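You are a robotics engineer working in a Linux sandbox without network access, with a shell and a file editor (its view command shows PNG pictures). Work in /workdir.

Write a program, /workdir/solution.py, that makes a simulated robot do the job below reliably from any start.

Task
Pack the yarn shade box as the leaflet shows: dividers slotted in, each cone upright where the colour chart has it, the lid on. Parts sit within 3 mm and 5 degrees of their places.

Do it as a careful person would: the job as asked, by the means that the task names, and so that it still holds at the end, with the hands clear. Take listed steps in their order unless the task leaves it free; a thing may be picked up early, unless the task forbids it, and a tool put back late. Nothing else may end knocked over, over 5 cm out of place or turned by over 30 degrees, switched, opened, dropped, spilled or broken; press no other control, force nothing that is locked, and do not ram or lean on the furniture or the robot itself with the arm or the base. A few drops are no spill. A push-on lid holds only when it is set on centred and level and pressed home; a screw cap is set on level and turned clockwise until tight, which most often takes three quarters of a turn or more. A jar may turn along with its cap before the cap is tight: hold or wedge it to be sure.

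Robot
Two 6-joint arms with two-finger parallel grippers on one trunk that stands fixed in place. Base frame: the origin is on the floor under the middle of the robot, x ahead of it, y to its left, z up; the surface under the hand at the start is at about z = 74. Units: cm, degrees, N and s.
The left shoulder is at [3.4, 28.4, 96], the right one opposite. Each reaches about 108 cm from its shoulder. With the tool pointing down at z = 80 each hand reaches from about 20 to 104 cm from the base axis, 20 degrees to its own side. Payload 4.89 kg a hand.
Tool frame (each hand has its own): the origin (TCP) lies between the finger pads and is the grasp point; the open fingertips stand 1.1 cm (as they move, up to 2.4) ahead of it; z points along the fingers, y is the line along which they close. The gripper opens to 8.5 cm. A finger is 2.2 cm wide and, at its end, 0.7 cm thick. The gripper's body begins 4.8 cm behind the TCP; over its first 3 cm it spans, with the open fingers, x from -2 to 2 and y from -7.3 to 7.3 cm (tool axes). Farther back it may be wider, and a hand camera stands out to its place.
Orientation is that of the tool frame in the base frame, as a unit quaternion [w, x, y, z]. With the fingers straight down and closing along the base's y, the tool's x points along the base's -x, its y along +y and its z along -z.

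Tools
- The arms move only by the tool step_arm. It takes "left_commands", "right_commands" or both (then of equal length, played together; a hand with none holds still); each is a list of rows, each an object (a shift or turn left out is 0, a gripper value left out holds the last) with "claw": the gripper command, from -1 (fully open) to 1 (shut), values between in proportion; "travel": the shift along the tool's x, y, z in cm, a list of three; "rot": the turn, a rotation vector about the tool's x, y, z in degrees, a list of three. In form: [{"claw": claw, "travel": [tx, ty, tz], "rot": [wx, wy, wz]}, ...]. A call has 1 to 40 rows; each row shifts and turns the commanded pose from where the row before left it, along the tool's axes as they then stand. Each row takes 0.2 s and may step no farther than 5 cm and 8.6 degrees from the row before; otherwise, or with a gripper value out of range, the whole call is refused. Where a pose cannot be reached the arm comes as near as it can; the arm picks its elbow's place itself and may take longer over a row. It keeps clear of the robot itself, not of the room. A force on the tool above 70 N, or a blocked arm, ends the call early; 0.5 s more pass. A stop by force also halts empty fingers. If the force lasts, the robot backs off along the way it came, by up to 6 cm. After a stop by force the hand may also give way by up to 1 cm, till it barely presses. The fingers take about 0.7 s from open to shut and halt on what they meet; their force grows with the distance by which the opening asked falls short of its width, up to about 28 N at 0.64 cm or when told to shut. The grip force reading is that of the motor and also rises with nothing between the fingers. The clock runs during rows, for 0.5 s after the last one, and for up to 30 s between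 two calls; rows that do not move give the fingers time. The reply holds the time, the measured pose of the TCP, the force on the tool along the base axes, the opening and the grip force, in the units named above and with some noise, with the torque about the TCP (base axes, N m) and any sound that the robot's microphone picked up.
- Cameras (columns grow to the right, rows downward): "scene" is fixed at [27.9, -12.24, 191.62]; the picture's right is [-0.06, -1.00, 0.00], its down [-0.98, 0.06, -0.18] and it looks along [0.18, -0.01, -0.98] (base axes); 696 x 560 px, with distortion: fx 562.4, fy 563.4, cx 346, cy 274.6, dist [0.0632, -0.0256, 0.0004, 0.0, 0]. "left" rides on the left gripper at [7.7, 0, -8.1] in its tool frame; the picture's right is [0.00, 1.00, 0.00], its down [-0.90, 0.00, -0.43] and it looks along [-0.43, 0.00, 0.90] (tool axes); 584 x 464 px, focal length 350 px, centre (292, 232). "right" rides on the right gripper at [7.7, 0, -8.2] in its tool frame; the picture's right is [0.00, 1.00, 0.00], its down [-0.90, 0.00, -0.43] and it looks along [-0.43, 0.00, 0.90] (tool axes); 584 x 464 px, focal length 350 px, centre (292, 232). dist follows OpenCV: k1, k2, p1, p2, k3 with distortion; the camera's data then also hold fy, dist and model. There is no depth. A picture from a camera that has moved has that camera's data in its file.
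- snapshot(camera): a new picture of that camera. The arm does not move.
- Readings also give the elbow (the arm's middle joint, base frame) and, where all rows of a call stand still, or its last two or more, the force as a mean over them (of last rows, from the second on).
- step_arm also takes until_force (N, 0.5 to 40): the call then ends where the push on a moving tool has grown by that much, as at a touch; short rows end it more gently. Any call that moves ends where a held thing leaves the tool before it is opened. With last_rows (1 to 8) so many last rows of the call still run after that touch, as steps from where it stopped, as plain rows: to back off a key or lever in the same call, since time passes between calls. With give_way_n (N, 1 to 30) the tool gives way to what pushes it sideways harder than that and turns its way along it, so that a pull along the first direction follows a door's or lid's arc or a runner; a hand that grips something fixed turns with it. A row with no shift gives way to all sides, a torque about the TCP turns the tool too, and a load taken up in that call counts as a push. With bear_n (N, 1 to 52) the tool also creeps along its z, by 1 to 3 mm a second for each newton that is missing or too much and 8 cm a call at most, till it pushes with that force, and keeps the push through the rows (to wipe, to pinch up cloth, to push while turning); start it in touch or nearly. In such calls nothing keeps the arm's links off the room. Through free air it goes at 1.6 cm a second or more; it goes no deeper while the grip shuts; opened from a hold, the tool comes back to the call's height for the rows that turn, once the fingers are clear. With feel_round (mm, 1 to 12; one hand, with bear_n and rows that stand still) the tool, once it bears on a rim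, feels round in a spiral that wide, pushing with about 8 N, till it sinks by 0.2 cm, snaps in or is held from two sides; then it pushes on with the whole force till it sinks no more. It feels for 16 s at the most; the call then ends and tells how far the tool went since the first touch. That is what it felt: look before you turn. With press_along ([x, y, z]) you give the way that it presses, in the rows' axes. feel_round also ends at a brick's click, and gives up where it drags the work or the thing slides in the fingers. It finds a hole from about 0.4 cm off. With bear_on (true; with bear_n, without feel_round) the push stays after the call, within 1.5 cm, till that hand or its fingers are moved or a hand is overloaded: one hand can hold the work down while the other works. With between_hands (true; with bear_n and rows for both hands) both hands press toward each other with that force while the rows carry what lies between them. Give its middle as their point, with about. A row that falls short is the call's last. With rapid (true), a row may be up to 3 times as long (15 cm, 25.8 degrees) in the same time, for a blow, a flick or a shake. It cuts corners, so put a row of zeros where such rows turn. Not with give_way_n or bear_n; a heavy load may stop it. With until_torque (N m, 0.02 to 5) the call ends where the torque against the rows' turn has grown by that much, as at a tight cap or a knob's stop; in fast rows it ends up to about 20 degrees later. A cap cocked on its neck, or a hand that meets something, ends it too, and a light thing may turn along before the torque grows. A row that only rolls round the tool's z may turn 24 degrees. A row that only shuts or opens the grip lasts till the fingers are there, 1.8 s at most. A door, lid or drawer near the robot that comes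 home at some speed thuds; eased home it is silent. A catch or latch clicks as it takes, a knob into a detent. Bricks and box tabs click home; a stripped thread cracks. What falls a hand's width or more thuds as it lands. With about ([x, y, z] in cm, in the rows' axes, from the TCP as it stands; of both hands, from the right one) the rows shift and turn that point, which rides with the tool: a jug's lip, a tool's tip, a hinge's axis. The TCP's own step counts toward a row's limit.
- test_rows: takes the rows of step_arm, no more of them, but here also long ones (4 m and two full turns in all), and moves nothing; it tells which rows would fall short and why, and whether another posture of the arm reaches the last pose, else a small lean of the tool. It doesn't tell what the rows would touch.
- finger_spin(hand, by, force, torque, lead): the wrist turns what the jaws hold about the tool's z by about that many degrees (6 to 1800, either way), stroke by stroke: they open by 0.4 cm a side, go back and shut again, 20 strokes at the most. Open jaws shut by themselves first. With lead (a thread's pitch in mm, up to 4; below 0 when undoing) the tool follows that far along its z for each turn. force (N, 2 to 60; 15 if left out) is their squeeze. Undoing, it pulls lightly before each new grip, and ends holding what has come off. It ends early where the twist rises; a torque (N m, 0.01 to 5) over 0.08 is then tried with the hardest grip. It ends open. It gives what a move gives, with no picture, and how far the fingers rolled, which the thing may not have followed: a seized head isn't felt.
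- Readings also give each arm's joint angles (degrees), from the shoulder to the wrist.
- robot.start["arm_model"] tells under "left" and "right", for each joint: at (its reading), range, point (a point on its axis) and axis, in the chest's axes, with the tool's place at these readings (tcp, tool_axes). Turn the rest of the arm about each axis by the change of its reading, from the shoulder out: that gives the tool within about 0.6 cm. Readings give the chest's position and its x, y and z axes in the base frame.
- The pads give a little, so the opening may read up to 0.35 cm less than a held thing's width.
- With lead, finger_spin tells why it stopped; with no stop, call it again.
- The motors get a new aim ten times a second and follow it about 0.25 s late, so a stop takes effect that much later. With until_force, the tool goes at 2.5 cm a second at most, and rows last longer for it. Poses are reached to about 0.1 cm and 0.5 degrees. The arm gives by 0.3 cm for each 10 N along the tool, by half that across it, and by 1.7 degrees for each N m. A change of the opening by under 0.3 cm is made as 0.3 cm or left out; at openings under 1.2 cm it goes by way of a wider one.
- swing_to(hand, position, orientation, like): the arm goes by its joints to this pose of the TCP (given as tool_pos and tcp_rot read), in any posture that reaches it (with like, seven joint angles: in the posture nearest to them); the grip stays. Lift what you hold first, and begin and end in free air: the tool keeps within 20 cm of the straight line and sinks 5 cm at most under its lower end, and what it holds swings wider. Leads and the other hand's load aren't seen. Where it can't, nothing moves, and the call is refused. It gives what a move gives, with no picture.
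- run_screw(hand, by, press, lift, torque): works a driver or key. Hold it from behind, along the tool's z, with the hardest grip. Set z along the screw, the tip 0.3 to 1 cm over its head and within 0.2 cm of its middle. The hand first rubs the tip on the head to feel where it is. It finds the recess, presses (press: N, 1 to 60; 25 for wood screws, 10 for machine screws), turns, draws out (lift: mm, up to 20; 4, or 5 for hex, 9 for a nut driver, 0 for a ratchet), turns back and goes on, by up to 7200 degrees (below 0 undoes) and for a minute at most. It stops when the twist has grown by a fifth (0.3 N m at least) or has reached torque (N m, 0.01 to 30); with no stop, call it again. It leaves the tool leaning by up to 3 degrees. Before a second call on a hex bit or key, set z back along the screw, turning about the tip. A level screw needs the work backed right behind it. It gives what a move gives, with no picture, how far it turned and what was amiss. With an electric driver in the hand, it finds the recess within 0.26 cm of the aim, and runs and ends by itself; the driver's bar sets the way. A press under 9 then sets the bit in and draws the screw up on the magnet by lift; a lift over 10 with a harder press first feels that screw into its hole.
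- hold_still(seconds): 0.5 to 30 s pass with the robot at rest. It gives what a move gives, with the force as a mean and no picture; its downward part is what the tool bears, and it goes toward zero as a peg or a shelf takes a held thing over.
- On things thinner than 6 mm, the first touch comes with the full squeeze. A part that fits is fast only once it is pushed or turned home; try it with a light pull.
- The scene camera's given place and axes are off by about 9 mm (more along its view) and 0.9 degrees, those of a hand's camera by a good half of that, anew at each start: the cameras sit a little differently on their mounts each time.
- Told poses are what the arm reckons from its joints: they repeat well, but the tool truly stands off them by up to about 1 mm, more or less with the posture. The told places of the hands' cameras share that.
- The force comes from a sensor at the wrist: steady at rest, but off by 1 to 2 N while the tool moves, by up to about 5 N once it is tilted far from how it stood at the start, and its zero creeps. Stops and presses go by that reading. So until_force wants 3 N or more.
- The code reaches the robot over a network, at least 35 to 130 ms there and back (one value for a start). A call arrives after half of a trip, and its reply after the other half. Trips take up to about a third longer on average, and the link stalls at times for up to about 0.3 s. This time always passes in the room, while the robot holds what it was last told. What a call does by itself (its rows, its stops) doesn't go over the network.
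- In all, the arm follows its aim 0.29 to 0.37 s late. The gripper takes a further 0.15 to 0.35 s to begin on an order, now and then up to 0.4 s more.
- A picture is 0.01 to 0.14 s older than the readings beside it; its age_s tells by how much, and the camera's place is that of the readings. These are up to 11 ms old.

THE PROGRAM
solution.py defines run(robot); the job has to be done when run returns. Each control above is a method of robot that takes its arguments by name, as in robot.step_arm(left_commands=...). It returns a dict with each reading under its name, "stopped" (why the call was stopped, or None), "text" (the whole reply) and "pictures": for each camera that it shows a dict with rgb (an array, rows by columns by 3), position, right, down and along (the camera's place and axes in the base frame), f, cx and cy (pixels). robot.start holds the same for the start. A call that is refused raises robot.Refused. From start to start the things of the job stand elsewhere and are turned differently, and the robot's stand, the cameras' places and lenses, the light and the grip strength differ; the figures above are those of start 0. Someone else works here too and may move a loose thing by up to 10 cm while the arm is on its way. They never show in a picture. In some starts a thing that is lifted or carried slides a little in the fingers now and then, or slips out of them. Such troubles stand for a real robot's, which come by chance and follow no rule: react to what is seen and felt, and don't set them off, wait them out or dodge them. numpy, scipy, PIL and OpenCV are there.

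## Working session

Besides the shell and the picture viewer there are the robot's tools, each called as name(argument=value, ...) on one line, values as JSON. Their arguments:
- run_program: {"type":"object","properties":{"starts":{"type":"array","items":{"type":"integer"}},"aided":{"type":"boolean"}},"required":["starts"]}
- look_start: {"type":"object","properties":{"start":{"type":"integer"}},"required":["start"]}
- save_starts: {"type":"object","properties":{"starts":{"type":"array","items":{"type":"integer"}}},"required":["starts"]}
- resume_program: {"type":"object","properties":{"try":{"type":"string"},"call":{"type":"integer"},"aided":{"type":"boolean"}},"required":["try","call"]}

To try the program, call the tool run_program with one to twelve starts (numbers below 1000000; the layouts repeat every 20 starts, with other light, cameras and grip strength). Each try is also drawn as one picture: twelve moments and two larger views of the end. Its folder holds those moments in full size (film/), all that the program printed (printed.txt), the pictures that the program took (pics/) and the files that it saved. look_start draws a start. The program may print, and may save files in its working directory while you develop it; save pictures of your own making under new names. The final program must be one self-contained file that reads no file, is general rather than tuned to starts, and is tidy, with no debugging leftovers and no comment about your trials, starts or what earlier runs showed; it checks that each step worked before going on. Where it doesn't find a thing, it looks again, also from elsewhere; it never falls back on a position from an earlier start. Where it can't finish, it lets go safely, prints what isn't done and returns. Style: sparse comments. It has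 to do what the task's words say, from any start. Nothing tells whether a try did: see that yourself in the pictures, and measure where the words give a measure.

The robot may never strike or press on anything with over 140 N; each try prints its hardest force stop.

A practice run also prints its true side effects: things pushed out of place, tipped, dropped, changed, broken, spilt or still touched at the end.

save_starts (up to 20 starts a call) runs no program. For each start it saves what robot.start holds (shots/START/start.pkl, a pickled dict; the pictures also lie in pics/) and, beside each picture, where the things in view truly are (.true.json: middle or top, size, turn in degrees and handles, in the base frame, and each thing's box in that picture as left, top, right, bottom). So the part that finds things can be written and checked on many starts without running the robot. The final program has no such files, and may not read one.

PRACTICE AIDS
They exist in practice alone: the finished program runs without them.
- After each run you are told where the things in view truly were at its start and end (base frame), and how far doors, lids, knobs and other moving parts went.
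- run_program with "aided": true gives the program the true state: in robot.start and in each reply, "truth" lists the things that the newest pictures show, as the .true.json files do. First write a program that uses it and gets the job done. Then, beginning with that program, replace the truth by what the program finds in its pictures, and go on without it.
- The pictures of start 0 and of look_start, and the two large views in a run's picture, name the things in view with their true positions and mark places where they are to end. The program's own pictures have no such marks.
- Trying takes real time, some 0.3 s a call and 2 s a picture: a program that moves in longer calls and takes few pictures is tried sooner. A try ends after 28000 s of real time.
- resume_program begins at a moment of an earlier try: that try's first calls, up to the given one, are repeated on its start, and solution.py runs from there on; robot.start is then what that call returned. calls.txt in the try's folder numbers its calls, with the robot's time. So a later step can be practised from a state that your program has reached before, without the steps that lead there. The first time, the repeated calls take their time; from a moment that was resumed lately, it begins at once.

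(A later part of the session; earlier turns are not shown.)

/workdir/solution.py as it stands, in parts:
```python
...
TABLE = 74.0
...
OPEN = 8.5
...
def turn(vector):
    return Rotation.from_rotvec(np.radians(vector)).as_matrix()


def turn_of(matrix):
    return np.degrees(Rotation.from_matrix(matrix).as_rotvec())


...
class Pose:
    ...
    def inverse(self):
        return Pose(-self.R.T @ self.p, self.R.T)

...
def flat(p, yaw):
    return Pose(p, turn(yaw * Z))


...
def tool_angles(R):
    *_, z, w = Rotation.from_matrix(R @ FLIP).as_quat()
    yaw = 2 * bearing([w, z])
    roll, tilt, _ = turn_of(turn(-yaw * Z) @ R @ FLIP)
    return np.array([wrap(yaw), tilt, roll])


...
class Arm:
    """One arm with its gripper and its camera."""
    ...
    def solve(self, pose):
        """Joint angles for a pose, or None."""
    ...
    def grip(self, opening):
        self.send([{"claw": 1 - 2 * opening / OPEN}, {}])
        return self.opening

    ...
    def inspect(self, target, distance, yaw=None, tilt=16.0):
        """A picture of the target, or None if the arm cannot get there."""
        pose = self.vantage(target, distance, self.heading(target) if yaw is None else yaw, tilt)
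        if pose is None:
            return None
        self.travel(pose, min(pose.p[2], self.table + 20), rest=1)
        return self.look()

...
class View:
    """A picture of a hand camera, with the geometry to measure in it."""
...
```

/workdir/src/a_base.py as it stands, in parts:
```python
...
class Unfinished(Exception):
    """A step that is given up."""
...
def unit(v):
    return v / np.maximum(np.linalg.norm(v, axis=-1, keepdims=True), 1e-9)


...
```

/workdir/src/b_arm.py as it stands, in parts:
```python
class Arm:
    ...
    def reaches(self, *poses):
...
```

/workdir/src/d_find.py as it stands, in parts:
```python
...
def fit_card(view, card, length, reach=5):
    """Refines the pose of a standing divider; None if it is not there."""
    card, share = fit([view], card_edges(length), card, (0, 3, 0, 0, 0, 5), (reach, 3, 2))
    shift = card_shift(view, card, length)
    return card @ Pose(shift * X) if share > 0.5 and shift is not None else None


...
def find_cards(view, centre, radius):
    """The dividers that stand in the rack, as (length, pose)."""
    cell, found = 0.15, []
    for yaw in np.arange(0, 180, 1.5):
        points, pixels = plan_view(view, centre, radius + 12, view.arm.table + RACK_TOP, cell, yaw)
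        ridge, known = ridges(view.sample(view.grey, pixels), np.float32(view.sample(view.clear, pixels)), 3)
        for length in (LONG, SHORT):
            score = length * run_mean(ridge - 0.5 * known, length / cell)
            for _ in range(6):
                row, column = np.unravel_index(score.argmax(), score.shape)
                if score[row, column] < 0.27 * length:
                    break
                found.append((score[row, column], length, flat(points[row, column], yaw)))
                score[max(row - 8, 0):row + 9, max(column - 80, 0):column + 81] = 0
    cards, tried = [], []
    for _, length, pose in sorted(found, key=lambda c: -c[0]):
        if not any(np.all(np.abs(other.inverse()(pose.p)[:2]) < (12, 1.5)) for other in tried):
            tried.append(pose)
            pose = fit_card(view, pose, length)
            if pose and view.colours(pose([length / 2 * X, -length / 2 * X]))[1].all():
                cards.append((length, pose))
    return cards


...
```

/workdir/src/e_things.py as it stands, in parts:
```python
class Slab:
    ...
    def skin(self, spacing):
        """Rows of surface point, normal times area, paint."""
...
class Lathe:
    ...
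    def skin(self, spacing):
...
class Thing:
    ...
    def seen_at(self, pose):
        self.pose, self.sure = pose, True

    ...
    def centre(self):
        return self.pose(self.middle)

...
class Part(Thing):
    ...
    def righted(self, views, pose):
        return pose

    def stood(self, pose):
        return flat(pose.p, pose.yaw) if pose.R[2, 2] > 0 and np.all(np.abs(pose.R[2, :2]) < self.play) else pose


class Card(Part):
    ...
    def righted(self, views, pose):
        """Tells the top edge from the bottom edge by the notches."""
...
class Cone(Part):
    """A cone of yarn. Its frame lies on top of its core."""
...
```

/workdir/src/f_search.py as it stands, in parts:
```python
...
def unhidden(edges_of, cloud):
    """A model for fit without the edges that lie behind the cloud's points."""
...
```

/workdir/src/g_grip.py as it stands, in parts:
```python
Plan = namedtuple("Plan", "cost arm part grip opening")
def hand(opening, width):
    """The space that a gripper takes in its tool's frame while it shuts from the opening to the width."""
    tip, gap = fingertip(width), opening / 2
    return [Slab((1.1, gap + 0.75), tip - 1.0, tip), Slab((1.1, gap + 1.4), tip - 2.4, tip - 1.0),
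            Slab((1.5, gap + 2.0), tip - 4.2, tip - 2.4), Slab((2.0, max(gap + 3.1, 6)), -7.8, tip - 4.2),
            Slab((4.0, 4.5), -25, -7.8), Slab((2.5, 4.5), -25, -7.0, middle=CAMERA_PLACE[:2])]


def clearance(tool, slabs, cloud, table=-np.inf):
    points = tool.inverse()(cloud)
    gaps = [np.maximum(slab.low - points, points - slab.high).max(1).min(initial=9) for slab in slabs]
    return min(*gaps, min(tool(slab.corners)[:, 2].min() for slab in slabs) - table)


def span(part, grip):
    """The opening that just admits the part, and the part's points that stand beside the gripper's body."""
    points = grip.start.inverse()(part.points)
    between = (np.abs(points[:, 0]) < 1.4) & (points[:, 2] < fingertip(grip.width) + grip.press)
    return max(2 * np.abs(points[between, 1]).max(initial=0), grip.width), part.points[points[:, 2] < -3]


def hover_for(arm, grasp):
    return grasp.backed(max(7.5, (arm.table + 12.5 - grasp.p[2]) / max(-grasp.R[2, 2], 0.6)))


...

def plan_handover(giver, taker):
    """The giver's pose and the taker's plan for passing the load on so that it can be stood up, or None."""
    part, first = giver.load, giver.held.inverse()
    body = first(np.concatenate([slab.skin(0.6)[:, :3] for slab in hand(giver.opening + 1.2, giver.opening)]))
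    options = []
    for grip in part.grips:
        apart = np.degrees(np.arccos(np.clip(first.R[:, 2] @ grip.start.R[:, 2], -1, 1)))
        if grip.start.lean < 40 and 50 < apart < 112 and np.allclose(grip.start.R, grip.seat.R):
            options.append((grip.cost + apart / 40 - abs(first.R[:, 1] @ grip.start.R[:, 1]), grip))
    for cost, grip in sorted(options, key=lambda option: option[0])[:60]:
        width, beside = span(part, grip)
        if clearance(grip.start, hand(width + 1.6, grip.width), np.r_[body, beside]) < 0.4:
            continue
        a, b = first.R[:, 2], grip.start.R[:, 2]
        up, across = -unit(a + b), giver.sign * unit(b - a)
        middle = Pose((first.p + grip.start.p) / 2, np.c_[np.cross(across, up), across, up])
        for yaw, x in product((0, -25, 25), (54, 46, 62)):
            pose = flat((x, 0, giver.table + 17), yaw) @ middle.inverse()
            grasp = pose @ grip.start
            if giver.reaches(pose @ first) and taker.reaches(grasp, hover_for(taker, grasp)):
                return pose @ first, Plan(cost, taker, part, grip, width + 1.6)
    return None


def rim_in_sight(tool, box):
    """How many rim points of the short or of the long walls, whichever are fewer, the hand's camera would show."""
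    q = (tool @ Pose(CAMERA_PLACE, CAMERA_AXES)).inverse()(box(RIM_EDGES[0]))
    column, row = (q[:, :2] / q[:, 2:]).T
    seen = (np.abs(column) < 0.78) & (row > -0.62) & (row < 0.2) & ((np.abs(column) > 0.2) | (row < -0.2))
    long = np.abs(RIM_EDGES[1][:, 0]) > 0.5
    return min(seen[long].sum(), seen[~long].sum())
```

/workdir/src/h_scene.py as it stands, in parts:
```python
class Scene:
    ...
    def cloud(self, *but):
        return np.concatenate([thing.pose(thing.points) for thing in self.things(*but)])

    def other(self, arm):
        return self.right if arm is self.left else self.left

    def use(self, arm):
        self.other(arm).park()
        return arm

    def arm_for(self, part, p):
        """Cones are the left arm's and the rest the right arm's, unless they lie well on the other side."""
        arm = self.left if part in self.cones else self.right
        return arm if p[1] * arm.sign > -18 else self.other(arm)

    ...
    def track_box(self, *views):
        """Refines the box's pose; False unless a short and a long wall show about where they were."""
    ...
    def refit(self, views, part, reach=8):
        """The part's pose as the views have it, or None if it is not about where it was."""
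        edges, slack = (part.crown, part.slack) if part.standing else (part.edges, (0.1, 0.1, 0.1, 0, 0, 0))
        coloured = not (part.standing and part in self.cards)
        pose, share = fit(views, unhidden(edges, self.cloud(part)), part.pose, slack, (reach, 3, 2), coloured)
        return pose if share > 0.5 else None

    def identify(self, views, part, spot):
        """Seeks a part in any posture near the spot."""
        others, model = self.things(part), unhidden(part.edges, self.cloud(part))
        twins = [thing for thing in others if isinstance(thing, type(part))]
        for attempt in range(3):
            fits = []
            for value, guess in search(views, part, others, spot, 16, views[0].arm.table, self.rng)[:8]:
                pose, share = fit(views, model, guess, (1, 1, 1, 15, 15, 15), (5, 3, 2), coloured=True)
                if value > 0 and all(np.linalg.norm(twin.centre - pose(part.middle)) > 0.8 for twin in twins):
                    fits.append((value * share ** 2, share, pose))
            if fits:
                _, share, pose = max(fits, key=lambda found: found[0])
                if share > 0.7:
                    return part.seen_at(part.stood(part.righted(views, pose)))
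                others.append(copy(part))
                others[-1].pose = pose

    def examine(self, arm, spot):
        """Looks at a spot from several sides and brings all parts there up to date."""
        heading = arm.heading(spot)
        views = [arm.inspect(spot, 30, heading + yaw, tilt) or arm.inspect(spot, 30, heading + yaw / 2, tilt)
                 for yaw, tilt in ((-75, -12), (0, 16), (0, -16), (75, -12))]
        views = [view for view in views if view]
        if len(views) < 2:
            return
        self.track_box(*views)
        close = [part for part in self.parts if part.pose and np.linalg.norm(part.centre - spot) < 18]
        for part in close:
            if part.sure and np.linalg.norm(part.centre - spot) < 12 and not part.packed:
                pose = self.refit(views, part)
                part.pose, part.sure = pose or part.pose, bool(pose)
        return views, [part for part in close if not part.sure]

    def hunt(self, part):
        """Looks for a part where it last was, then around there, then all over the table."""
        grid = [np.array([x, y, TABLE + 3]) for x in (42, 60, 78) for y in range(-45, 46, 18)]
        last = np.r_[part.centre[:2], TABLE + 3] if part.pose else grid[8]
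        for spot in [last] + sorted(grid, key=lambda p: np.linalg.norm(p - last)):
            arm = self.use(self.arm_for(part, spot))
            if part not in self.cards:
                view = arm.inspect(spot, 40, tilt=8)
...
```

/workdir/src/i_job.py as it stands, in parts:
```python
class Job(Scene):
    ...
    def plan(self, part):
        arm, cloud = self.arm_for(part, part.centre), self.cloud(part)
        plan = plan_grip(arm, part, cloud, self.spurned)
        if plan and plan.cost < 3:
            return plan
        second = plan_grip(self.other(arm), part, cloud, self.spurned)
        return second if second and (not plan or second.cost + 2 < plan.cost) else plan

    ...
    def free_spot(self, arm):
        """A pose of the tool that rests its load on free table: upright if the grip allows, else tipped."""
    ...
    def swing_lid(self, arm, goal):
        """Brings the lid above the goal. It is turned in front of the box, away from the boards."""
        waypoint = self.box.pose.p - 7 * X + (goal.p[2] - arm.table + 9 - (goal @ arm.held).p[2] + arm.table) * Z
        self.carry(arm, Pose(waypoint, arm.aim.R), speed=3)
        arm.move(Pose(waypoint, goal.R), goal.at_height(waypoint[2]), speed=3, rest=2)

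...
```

```bash
cd /workdir; python3 - <<'E'
p='src/h_scene.py'
s=open(p).read()
i=s.index('    def identify(')
s=s[:i]+'''    def identify(self, views, part, spot):
        """Seeks a part in any posture near the spot, first where it was left."""
        others, model = self.things(part), unhidden(part.edges, self.cloud(part))
        twins = [thing.centre for thing in others if isinstance(thing, type(part))]
        for attempt in range(0 if part.pose else 1, 4):
            guesses = search(views, part, others, spot, 16, views[0].arm.table, self.rng) if attempt else [(1, part.pose)]
            fits = []
            for value, guess in guesses[:8]:
                pose, share = fit(views, model, guess, (1, 1, 1, 15, 15, 15), (6, 3, 2), coloured=True)
                if value > 0 and all(np.linalg.norm(twin - pose(part.middle)) > 0.8 for twin in twins):
                    fits.append((value * share ** 2, share, pose))
            _, share, pose = max(fits, key=lambda found: found[0], default=(0, 0, None))
            if share > (0.7 if attempt else 0.8):
                return part.seen_at(part.stood(part.righted(views, pose)))
            if attempt and pose:
                others.append(copy(part))
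                others[-1].pose = pose

    def examine(self, arm, spot, sought):
        """Looks at a spot from several sides, seeks a part there and brings its neighbours up to date."""
        heading = arm.heading(spot)
        views = [arm.inspect(spot, 30, heading + yaw, tilt) or arm.inspect(spot, 30, heading + yaw / 2, tilt)
                 for yaw, tilt in ((-75, -12), (0, 16), (0, -16), (75, -12))]
        views = [view for view in views if view]
        if len(views) < 2:
            return
        self.track_box(*views)
        close = [part for part in self.parts
                 if part is not sought and part.pose and np.linalg.norm(part.centre - spot) < 12]
        for part in close:
            if part.sure and not (part.packed and part in self.cards):
                pose = self.refit(views, part)
                part.pose, part.sure, part.packed = pose or part.pose, bool(pose), bool(pose) and part.packed
        sought.sure = False
        for part in [sought] + close:
            if not part.sure:
                self.identify(views, part, spot)

    def hunt(self, part):
        """Looks for a part where it last was, then around there, then all over the table."""
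        grid = [np.array([x, y, TABLE + 3]) for x in (42, 60, 78) for y in range(-45, 46, 18)]
        last = np.r_[part.centre[:2], TABLE + 3] if part.pose else grid[8]
        for spot in [last] + sorted(grid, key=lambda p: np.linalg.norm(p - last)):
            arm = self.use(self.arm_for(part, spot))
            view = part not in self.cards and arm.inspect(spot, 40, tilt=8)
            if view:
                (self.note_lid if part is self.lid else self.note_cones)(view, spot)
            if not part.sure:
                self.examine(arm, spot, part)
                if part.sure and np.linalg.norm((part.centre - spot)[:2]) > 9:
                    self.examine(arm, np.r_[part.centre[:2], spot[2]], part)
            if part.sure:
                return
        raise Unfinished(f"the {part.name} was not found")
'''
open(p,'w').write(s)
p='src/d_find.py'
s=open(p).read()
s=s.replace('''            pose = fit_card(view, pose, length)''','''            pose = fit_card(view, pose, length)''')
open(p,'w').write(s)
p='src/i_job.py'
s=open(p).read()
s=s.replace('''        waypoint = self.box.pose.p - 7 * X + (goal.p[2] - arm.table + 9 - (goal @ arm.held).p[2] + arm.table) * Z
''','''        waypoint = self.box.pose.p - 7 * X + (9 - (goal.R @ arm.held.p)[2]) * Z
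''')
open(p,'w').write(s)
E
cat > src/z_debug.py <<'E'


import sys as _sys, pickle as _pickle, traceback as _traceback, time as _time
_run, _send, _fit, _search = run, Arm.send, fit, search
_views, _calls, _state = [], [], dict(depth=0, time=0.0, truth=None, drops={}, job=None)
INJECT = {}


def _where(n=4, skip=2):
    f, names = _sys._getframe(skip), []
    while f and len(names) < n:
        if not f.f_code.co_name.startswith(("_", "<")):
            names.append(f.f_code.co_name)
        f = f.f_back
    return names


def _say(*a):
    print("%6.1f" % _state["time"] + "  " * _state["depth"], *a)


def _fmt(a):
    if isinstance(a, Thing): return a.name
    if isinstance(a, Arm): return a.side
    if isinstance(a, Pose): return "P%s%s" % (a.p.round(2), turn_of(a.R).round(1))
    if isinstance(a, Plan): return "Plan(%.1f %s %s open %.1f w %.1f at %s ang %s)" % (a.cost, a.arm.side, a.part.name, a.opening, a.grip.width, a.grip.start.p.round(1), tool_angles((a.part.pose @ a.grip.start).R).round(0))
    if isinstance(a, View): return "v%d" % getattr(a, "n", -1)
    if isinstance(a, (list, tuple)): return "[" + ",".join(_fmt(x) for x in a[:4]) + "]"
    if isinstance(a, np.ndarray): return str(a.round(1)) if a.size < 7 else "arr"
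    if callable(a): return getattr(a, "__name__", "f")
    return str(a)


def _dlook(self):
    snap = self.robot.snapshot(camera=self.side)
    v = View(snap["pictures"][self.side], self)
    v.n = len(_views)
    _state["truth"] = snap.get("truth")
    _views.append(dict(side=self.side, tool=(v.tool.p, v.tool.R), opening=v.opening, mount=self.mount.copy(),
                       table=self.table, told=(v.told.p, v.told.R), where=_where(), time=self.reading["time"],
                       truth=snap.get("truth"), palette=self.palette,
                       things=[(t.name, t.sure, t.packed, t.pose and (t.pose.p, t.pose.R)) for t in (_state["job"].box, _state["job"].rack, *_state["job"].parts)]))
    return v


def _dsend(self, rows, **options):
    where = _where(7)
    if self.load and "carry" in where and "set_down" not in where and "hand_over" not in where and len(rows) > 5:
        kind = type(self.load).__name__
        rng, key = _state["rng"], id(self.load)
        if key not in _state["drops"]:
            _state["drops"][key] = rng.random() < INJECT.get(kind, 0)
            if _state["drops"][key]:
                k = int(rng.integers(1, len(rows) - 3))
                rows = rows[:k + 3]
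                rows[k]["claw"] = 1 - 2 * (self.opening + 2.5) / OPEN
                _say("INJECT drop of", self.load.name, "at row", k)
                self.robot.step_arm(**{self.side + "_commands": rows})
                rows, options = [{"claw": 1}, {}], {}
    try:
        return _send(self, rows, **options)
    finally:
        r = self.reading
        _state["time"] = r["time"]
        _calls.append({k: v for k, v in r.items() if k not in ("pictures", "truth")})
        extra = [l for l in r["text"].split("\n") if not l.startswith(("time", "left", "right", "chest")) or "out of reach" in l]
        extra = ["TOUCH" if "as much as was asked" in l else l for l in extra if l and not l.startswith("truth")]
        if extra or "ease_in" in where:
            _say("!!" if extra else "..", self.side, where[1:3], extra, self.pose.p, self.opening, r.get(self.side + "_mean force", r[self.side + "_force"]))


def fit(views, model, pose, *a, **k):
    out = _fit(views, model, pose, *a, **k)
    w = _where(1)[0]
    if w in ("refit", "gauge", "track_box", "identify"):
        d = pose.inverse() @ out[0]
        _say("fit", w, _fmt(views), "%.2f" % out[1], d.p.round(2), turn_of(d.R).round(1), out[0].p.round(2) if w != "gauge" else "")
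    return out


def search(*a):
    out = _search(*a)
    _say("search", [round(float(v), 1) for v, _ in out[:8]])
    return out


def _truth_of(part):
    key = "cone" if isinstance(part, Cone) else part.name
    near = [t for t in _state["truth"] or [] if key in t["name"]]
    if near and part.pose:
        t = min(near, key=lambda t: np.linalg.norm(t["centre"] - part.centre))
        return "true %s tilt %s yaw %s err %s" % (t["centre"], t["tilt"], t["yaw"], (part.centre - t["centre"]).round(2))


def _trace(cls, name):
    inner = getattr(cls, name)

    def _wrapped(self, *a, **k):
        _state["job"] = self
        _say(name, *map(_fmt, a))
        _state["depth"] += 1
        try:
            out = inner(self, *a, **k)
            if name == "identify":
                p = a[1]
                _say("=>", p.name, p.sure, p.pose and (p.centre.round(2), "up", p.pose.R[:, 2].round(2), "yaw %.0f" % p.pose.yaw), _truth_of(p))
            elif name == "in_place":
                e = (self.box.pose @ a[1]).inverse() @ a[0].pose
                box = [t for t in _state["truth"] or [] if t["name"] == "shade box"]
                if np.linalg.norm(e.p) < 3: _say("=>", out, e.p.round(2), _truth_of(a[0]), box and (box[0]["centre"], box[0]["yaw"], self.box.pose.p.round(2), round(self.box.pose.yaw, 1)))
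            elif name == "prepare":
                _say("=>", a[0].mount.round(2), self.box.pose.p.round(2), round(self.box.pose.yaw, 1))
            elif name.startswith("survey_") and name != "survey_box":
                _say("=>", [(p.name, p.sure and p.centre[:2].round(1).tolist()) for p in self.parts if (p in self.cones) == (name == "survey_cones")])
            elif out is not None and name not in ("pack", "take"):
                _say("=>", _fmt(out))
            return out
        finally:
            _state["depth"] -= 1
    setattr(cls, name, _wrapped)


for _n in ("prepare survey_box survey_cones survey_rest identify examine hunt withdraw take seize hand_over free_spot set_down lower "
           "ease_in put_card put_cone put_lid in_place pack audit close nudge").split():
    if hasattr(Job, _n):
        _trace(Job, _n)
Arm.look, Arm.send = _dlook, _dsend


def run(robot):
    np.set_printoptions(suppress=True, linewidth=250, precision=3)
    _state["rng"] = np.random.default_rng(int(np.asarray(robot.start["pictures"]["scene"]["rgb"], np.int64).sum()) + INJECT.get("seed", 0))
    out, _sys.stdout = _sys.stdout, open("log.txt", "w", buffering=1)
    try:
        _run(robot)
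    except Exception:
        _traceback.print_exc(file=_sys.stdout)
    finally:
        _pickle.dump(dict(views=_views, calls=_calls), open("log.pkl", "wb"))
        _sys.stdout = out
        text = open("log.txt").read()
        print(text.count("Trying again"), "retries;", text.strip().split("\n")[-1])
E
cat > build.sh <<'E'
#!/bin/bash
cd /workdir
if [ "$1" = final ]; then cat src/[a-y]_*.py > solution.py; else cat src/[a-z]_*.py > solution.py; [ -n "$1" ] && echo "INJECT.update($1)" >> solution.py; fi
python3 -c "import ast;ast.parse(open('solution.py').read())"
E
./build.sh; python3 -m pyflakes solution.py 2>&1 | head; cat > dev/t10.py <<'E'
from lib import *
class R: start=pickle.load(open(sorted(glob.glob('shots/*/start.pkl'))[0],'rb'))
t=time.time(); J=Job(R); print('init',time.time()-t,len(J.cards[0].grips),len(Cone.grips))
J.box.seen_at(flat((60,-5,74),30)); J.rack.seen_at(flat((45,-35,74),90))
for i,c in enumerate(J.cards): c.seen_at(flat((51-3*i,-35,78.2),90))
J.lid.seen_at(flat((72,-38,74),80))
for i,c in enumerate(J.cones): c.seen_at(Pose((38+9*(i%6),18+12*(i//6),80)))
J.area=Delaunay(J.cloud()[::25,:2])
def show(p): print(p and (round(p.cost,2),p.arm.side,p.part.name,round(p.opening,2),p.grip.start.p.round(2),tool_angles((p.part.pose@p.grip.start).R).round(0)))
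for p in J.parts: t=time.time(); show(J.plan(p)); print('   %.2f'%(time.time()-t))
# lying things
for part,pose in ((J.cones[0],Pose((45,5,75.3),turn(40*Z)@turn(97.6*X))),(J.cones[0],Pose((75,15,75.3),turn(200*Z)@turn(97.6*X))),(J.cards[0],Pose((38,-10,74.15),turn(70*Z)@turn(90*X))),(J.cards[2],Pose((38,-10,74.15),turn(10*Z)@turn(-90*X))),(J.cones[0],Pose((45,5,74),turn(180*X)))):
    part.pose=pose; t=time.time(); p=J.plan(part); show(p)
    arm=p.arm; arm.load=part; arm.held=p.grip.seat.inverse(); arm.reading=dict(arm.reading); arm.reading[arm.side+'_grip_width']=p.grip.width
    h=plan_handover(arm,J.other(arm))
    if h:
        part.pose=h[0]@arm.held; print('  giver',h[0].p.round(1),tool_angles(h[0].R).round(0),arm.solve(h[0]).round(0)); show(h[1]); print(J.other(arm).solve(part.pose@h[1].grip.start).round(0))
    g=J.free_spot(arm); print('  spot',g.p,tool_angles(g.R),'%.2f'%(time.time()-t)); arm.load=None; part.pose=Pose((30,60,80))
E
python3 dev/t10.py
```

```text
python3.13: No module named pyflakes
init 0.24413418769836426 960 432
(np.float64(1.39), 'right', 'long divider', np.float64(1.9), array([0.  , 0.  , 0.31]), array([-90.,   0.,   0.]))
   0.10
(np.float64(1.38), 'right', 'long divider', np.float64(1.9), array([0.  , 0.  , 0.31]), array([-90.,   0.,   0.]))
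   0.09
(np.float64(1.38), 'right', 'short divider', np.float64(1.9), array([ 0.7 , -0.  ,  0.31]), array([-90.,   0.,   0.]))
   0.08
(np.float64(1.38), 'right', 'short divider', np.float64(1.9), array([ 0.7 , -0.  ,  0.31]), array([-90.,   0.,   0.]))
   0.08
(np.float64(1.37), 'right', 'short divider', np.float64(1.9), array([ 0.7 , -0.  ,  0.31]), array([-90.,   0.,   0.]))
   0.08
(np.float64(0.02), 'left', 'red cone', np.float64(4.66), array([0.  , 0.  , 0.25]), array([-15.,   0.,   0.]))
   0.04
(np.float64(0.0), 'left', 'orange cone', np.float64(4.66), array([0.  , 0.  , 0.25]), array([-15.,   0.,   0.]))
   0.04
(np.float64(0.02), 'left', 'yellow cone', np.float64(4.66), array([0.  , 0.  , 0.25]), array([-15.,   0.,   0.]))
   0.04
(np.float64(0.04), 'left', 'green cone', np.float64(4.66), array([0.  , 0.  , 0.25]), array([-15.,   0.,   0.]))
   0.04
(np.float64(0.05), 'left', 'teal cone', np.float64(4.66), array([0.  , 0.  , 0.25]), array([-15.,   0.,   0.]))
   0.04
(np.float64(0.06), 'left', 'blue cone', np.float64(4.66), array([0.  , 0.  , 0.25]), array([-15.,   0.,   0.]))
   0.03
(np.float64(0.01), 'left', 'purple cone', np.float64(4.66), array([0.  , 0.  , 0.25]), array([0., 0., 0.]))
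   0.03
(np.float64(0.01), 'left', 'pink cone', np.float64(4.66), array([0.  , 0.  , 0.25]), array([0., 0., 0.]))
   0.03
(np.float64(0.01), 'left', 'brown cone', np.float64(4.66), array([0.  , 0.  , 0.25]), array([0., 0., 0.]))
   0.03
(np.float64(0.01), 'left', 'grey cone', np.float64(4.66), array([0.  , 0.  , 0.25]), array([0., 0., 0.]))
   0.03
(np.float64(0.01), 'left', 'black cone', np.float64(4.66), array([0.  , 0.  , 0.25]), array([0., 0., 0.]))
   0.04
(np.float64(0.01), 'left', 'white cone', np.float64(4.66), array([0.  , 0.  , 0.25]), array([0., 0., 0.]))
   0.04
(np.float64(0.02), 'right', 'lid', np.float64(4.2), array([0.  , 0.  , 9.43]), array([-10.,   0.,   0.]))
   0.01
(np.float64(5.48), 'left', 'red cone', np.float64(5.61), array([ 0.  ,  1.25, -4.6 ]), array([-50.,   8.,  -0.]))
  giver [54.   2.2 89.7] [-90. -45.   0.] [ 11.  23. 117. 151.  46. -75.]
(np.float64(1.25), 'right', 'red cone', np.float64(4.68), array([0.  , 0.  , 0.25]), array([ 90., -45.,  -0.]))
[ 11.  20. 116. 147.  46. -75.]
  spot [39.     6.    76.993] [ 0.  0. 30.] 0.36
(np.float64(5.76), 'left', 'red cone', np.float64(5.61), array([ 0.  ,  1.25, -4.6 ]), array([-70.,  -8.,   0.]))
  giver [54.   2.2 89.7] [90. 45. -0.] [ 11.  23. 117. 151.  46. 105.]
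(np.float64(1.25), 'right', 'red cone', np.float64(4.68), array([0.  , 0.  , 0.25]), array([ 90., -45.,  -0.]))
[ 11.  20. 116. 147.  46. -75.]
  spot [42.     6.    76.993] [ 0.  0. 30.] 0.36
(np.float64(6.32), 'right', 'long divider', np.float64(5.2), array([ 5.5,  2.4, -1.8]), array([70.,  0.,  0.]))
  giver [58.8 -0.3 91.1] [155.  -0. -45.] [  15.   26.  117.  176.   57. -130.]
(np.float64(2.25), 'left', 'long divider', np.float64(1.9), array([0.  , 0.  , 0.31]), array([155.,   0.,  45.]))
[ 11.  38.  81. 105.  47. 160.]
  spot [39.     6.    76.976] [-90.   0.  30.] 0.72
(np.float64(6.14), 'right', 'short divider', np.float64(5.2), array([ 5.5, -2.4, -1.8]), array([10.,  0.,  0.]))
  giver [57.1 -1.6 91.1] [ 0.  0. 45.] [ 11.  24. 112. 147.  46.  15.]
(np.float64(2.25), 'left', 'short divider', np.float64(1.9), array([-0.7 ,  0.  ,  0.31]), array([  0.,   0., -45.]))
[ 12.  19. 121. 152.  46.  17.]
  spot [ 45.    -18.     76.976] [-60.  -0.  30.] 0.61
(np.float64(10.0), 'left', 'red cone', np.float64(5.61), array([ 0.54,  0.31, -5.68]), array([-30.,  30.,  -0.]))
  spot [42.    6.   78.81] [ 0.  0. 30.] 0.36
```

```bash
cd /workdir; python3 - <<'E'
p='src/g_grip.py'
s=open(p).read()
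i=s.index('def plan_handover');j=s.index('def rim_in_sight')
s=s[:i]+'''def plan_handover(giver, taker):
    """The giver's pose and the taker's plan for passing the load on so that it can be stood up, or None."""
    part, first, options = giver.load, giver.held.inverse(), []
    body = first(np.concatenate([slab.skin(0.6)[:, :3] for slab in hand(giver.opening + 1.2, giver.opening)]))
    for grip in part.grips:
        a, b = first.R[:, 2], grip.start.R[:, 2]
        apart = np.degrees(np.arccos(np.clip(a @ b, -1, 1)))
        if grip.start.lean < 40 and 50 < apart < 112 and np.allclose(grip.start.R, grip.seat.R):
            up, across = -unit(a + b), giver.sign * unit(b - a)
            middle = Pose((first.p + grip.start.p) / 2, np.c_[np.cross(across, up), across, up]).inverse()
            twist = abs(tool_angles(middle.R @ grip.start.R)[0])
            options.append((grip.cost + apart / 40 + twist / 200, grip, middle))
    for cost, grip, middle in sorted(options, key=lambda option: option[0])[:60]:
        width, beside = span(part, grip)
        if clearance(grip.start, hand(width + 1.6, grip.width), np.r_[body, beside]) > 0.4:
            for yaw, x in product((0, -25, 25), (54, 46, 62)):
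                pose = flat((x, 0, giver.table + 17), yaw) @ middle
                grasp = pose @ grip.start
                if giver.reaches(pose @ first) and taker.reaches(grasp, hover_for(taker, grasp)):
                    return pose @ first, Plan(cost, taker, part, grip, width + 1.6)
    return None


'''+s[j:]
open(p,'w').write(s)
E
python3 dev/t10.py | tail -19; ./build.sh
```

```text
[ 11.  20. 116. 147.  46.  15.]
  spot [39.     6.    76.993] [ 0.  0. 30.] 0.38
(np.float64(5.76), 'left', 'red cone', np.float64(5.61), array([ 0.  ,  1.25, -4.6 ]), array([-70.,  -8.,   0.]))
  giver [54.   2.2 89.7] [90. 45. -0.] [ 11.  23. 117. 151.  46. 105.]
(np.float64(2.25), 'right', 'red cone', np.float64(4.66), array([0.  , 0.  , 0.25]), array([ 0., -0., 45.]))
[ 11.  20. 116. 147.  46.  15.]
  spot [42.     6.    76.993] [ 0.  0. 30.] 0.38
(np.float64(6.32), 'right', 'long divider', np.float64(5.2), array([ 5.5,  2.4, -1.8]), array([70.,  0.,  0.]))
  giver [51.2 -1.6 91.1] [-180.   -0.  -45.] [  12.   19.  121.  152.   46. -163.]
(np.float64(2.25), 'left', 'long divider', np.float64(1.9), array([0.  , 0.  , 0.31]), array([  0.,  -0., -45.]))
[ 11.  24. 112. 147.  46.  15.]
  spot [39.     6.    76.976] [-90.   0.  30.] 0.72
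(np.float64(6.14), 'right', 'short divider', np.float64(5.2), array([ 5.5, -2.4, -1.8]), array([10.,  0.,  0.]))
  giver [57.1 -1.6 91.1] [ 0.  0. 45.] [ 11.  24. 112. 147.  46.  15.]
(np.float64(2.25), 'left', 'short divider', np.float64(1.9), array([-0.7 ,  0.  ,  0.31]), array([  0.,   0., -45.]))
[ 12.  19. 121. 152.  46.  17.]
  spot [ 45.    -18.     76.976] [-60.  -0.  30.] 0.66
(np.float64(10.0), 'left', 'red cone', np.float64(5.61), array([ 0.54,  0.31, -5.68]), array([-30.,  30.,  -0.]))
  spot [42.    6.   78.81] [ 0.  0. 30.] 0.37
```

run_program(starts=[0,1], aided=true)

```text
start 0: the program ran to its end; ended at 1042 s after 606 calls; force stops 0; side effects: none; picture: runs/010_start0/film.png
truly, at the start (base frame, cm): shade box middle [59.3, -5.9, 76.2], turned -112.0 degrees; long divider middle [44.8, -34.7, 76.4], turned -91.0 degrees; long divider middle [47.8, -34.7, 76.4], turned -91.0 degrees; short divider middle [35.8, -34.5, 76.4], turned -91.0 degrees; short divider middle [38.8, -34.6, 76.4], turned -91.0 degrees; short divider middle [41.8, -34.6, 76.4], turned -91.0 degrees; sample cone middle [60.8, 27.5, 77.0], turned 13.0 degrees; sample cone middle [65.1, 20.5, 77.0], turned 109.0 degrees; sample cone middle [69.7, 29.9, 77.0], turned 127.0 degrees; sample cone middle [43.9, 35.5, 77.0], turned 120.0 degrees; sample cone middle [36.5, 17.3, 77.0], turned -157.0 degrees; sample cone middle [36.6, -3.8, 77.0], turned 83.0 degrees; sample cone middle [39.6, 3.9, 77.0], turned -167.0 degrees; sample cone middle [55.9, 17.9, 77.0], turned -26.0 degrees; sample cone middle [44.2, 17.7, 77.0], turned -75.0 degrees; sample cone middle [68.4, 40.5, 77.0], turned 131.0 degrees
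truly, at the end (base frame, cm): shade box middle [59.6, -5.8, 76.2], turned -112.0 degrees; long divider middle [62.2, -6.9, 76.6], turned 68.0 degrees; long divider middle [56.9, -4.8, 76.6], turned 68.0 degrees; short divider middle [61.6, -0.6, 76.6], turned -21.0 degrees; short divider middle [59.5, -5.9, 76.6], turned -21.0 degrees; short divider middle [57.5, -11.1, 76.6], turned -21.0 degrees; sample cone middle [67.8, 0.0, 77.8], turned 21.0 degrees; sample cone middle [65.8, -5.3, 77.8], turned 102.0 degrees; sample cone middle [63.8, -10.7, 77.8], turned 89.0 degrees; sample cone middle [61.6, -15.9, 77.8], turned 39.0 degrees; sample cone middle [60.6, -3.2, 77.8], turned 106.0 degrees; sample cone middle [58.5, -8.5, 77.8], turned -174.0 degrees; sample cone middle [56.5, -13.8, 77.8], turned -3.0 degrees; sample cone middle [57.5, 4.2, 77.8], turned -127.0 degrees; sample cone middle [55.4, -1.2, 77.8], turned 79.0 degrees; sample cone middle [53.1, -6.4, 77.8], turned 120.0 degrees
2 retries; Not in place: red cone, orange cone, yellow cone, green cone, teal cone, blue cone, purple cone, pink cone, brown cone, grey cone, black cone, white cone

start 1: the program ran to its end; ended at 1012 s after 613 calls; force stops 0; side effects: none; picture: runs/010_start1/film.png
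truly, at the start (base frame, cm): shade box middle [67.7, 5.3, 76.2], turned -87.0 degrees; long divider middle [59.9, -22.6, 76.4], turned -98.0 degrees; long divider middle [62.9, -23.0, 76.4], turned -98.0 degrees; short divider middle [51.0, -21.2, 76.4], turned -98.0 degrees; short divider middle [54.0, -21.7, 76.4], turned -98.0 degrees; short divider middle [57.0, -22.1, 76.4], turned -98.0 degrees; sample cone middle [81.2, 36.6, 77.0], turned -170.0 degrees; sample cone middle [59.7, 39.8, 77.0], turned -108.0 degrees; sample cone middle [83.2, 23.5, 77.0], turned -69.0 degrees; sample cone middle [52.4, 11.3, 77.0], turned -20.0 degrees; sample cone middle [70.9, 34.3, 77.0], turned -65.0 degrees; sample cone middle [56.2, 26.6, 77.0], turned -98.0 degrees; sample cone middle [89.0, 3.3, 77.0], turned 59.0 degrees; sample cone middle [69.2, 47.7, 77.0], turned 17.0 degrees; sample cone middle [67.8, 26.2, 77.0], turned 127.0 degrees; sample cone middle [82.1, 46.3, 77.0], turned -124.0 degrees
truly, at the end (base frame, cm): shade box middle [68.2, 5.7, 76.2], turned -87.0 degrees; long divider middle [71.0, 5.8, 76.6], turned -87.0 degrees; long divider middle [65.3, 5.5, 76.6], turned -87.0 degrees; short divider middle [68.1, 5.7, 76.6], turned -177.0 degrees; short divider middle [68.5, 0.0, 76.6], turned -177.0 degrees; sample cone middle [74.0, 3.1, 77.8], turned -95.0 degrees; sample cone middle [74.4, -2.6, 77.8], turned -32.0 degrees; sample cone middle [68.0, 8.4, 77.8], turned -110.0 degrees; sample cone middle [68.4, 2.8, 77.8], turned 47.0 degrees; sample cone middle [68.7, -2.8, 77.8], turned 36.0 degrees; sample cone middle [62.4, 8.1, 77.8], turned -165.0 degrees; sample cone middle [62.6, 2.6, 77.8], turned 109.0 degrees; sample cone middle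 [63.0, -3.2, 77.8], turned 145.0 degrees; box lid middle [68.2, 5.7, 79.3], turned -86.0 degrees
1 retries; Not in place: red cone, orange cone, yellow cone, green cone, teal cone, blue cone, purple cone, pink cone, brown cone, grey cone, black cone, white cone
```

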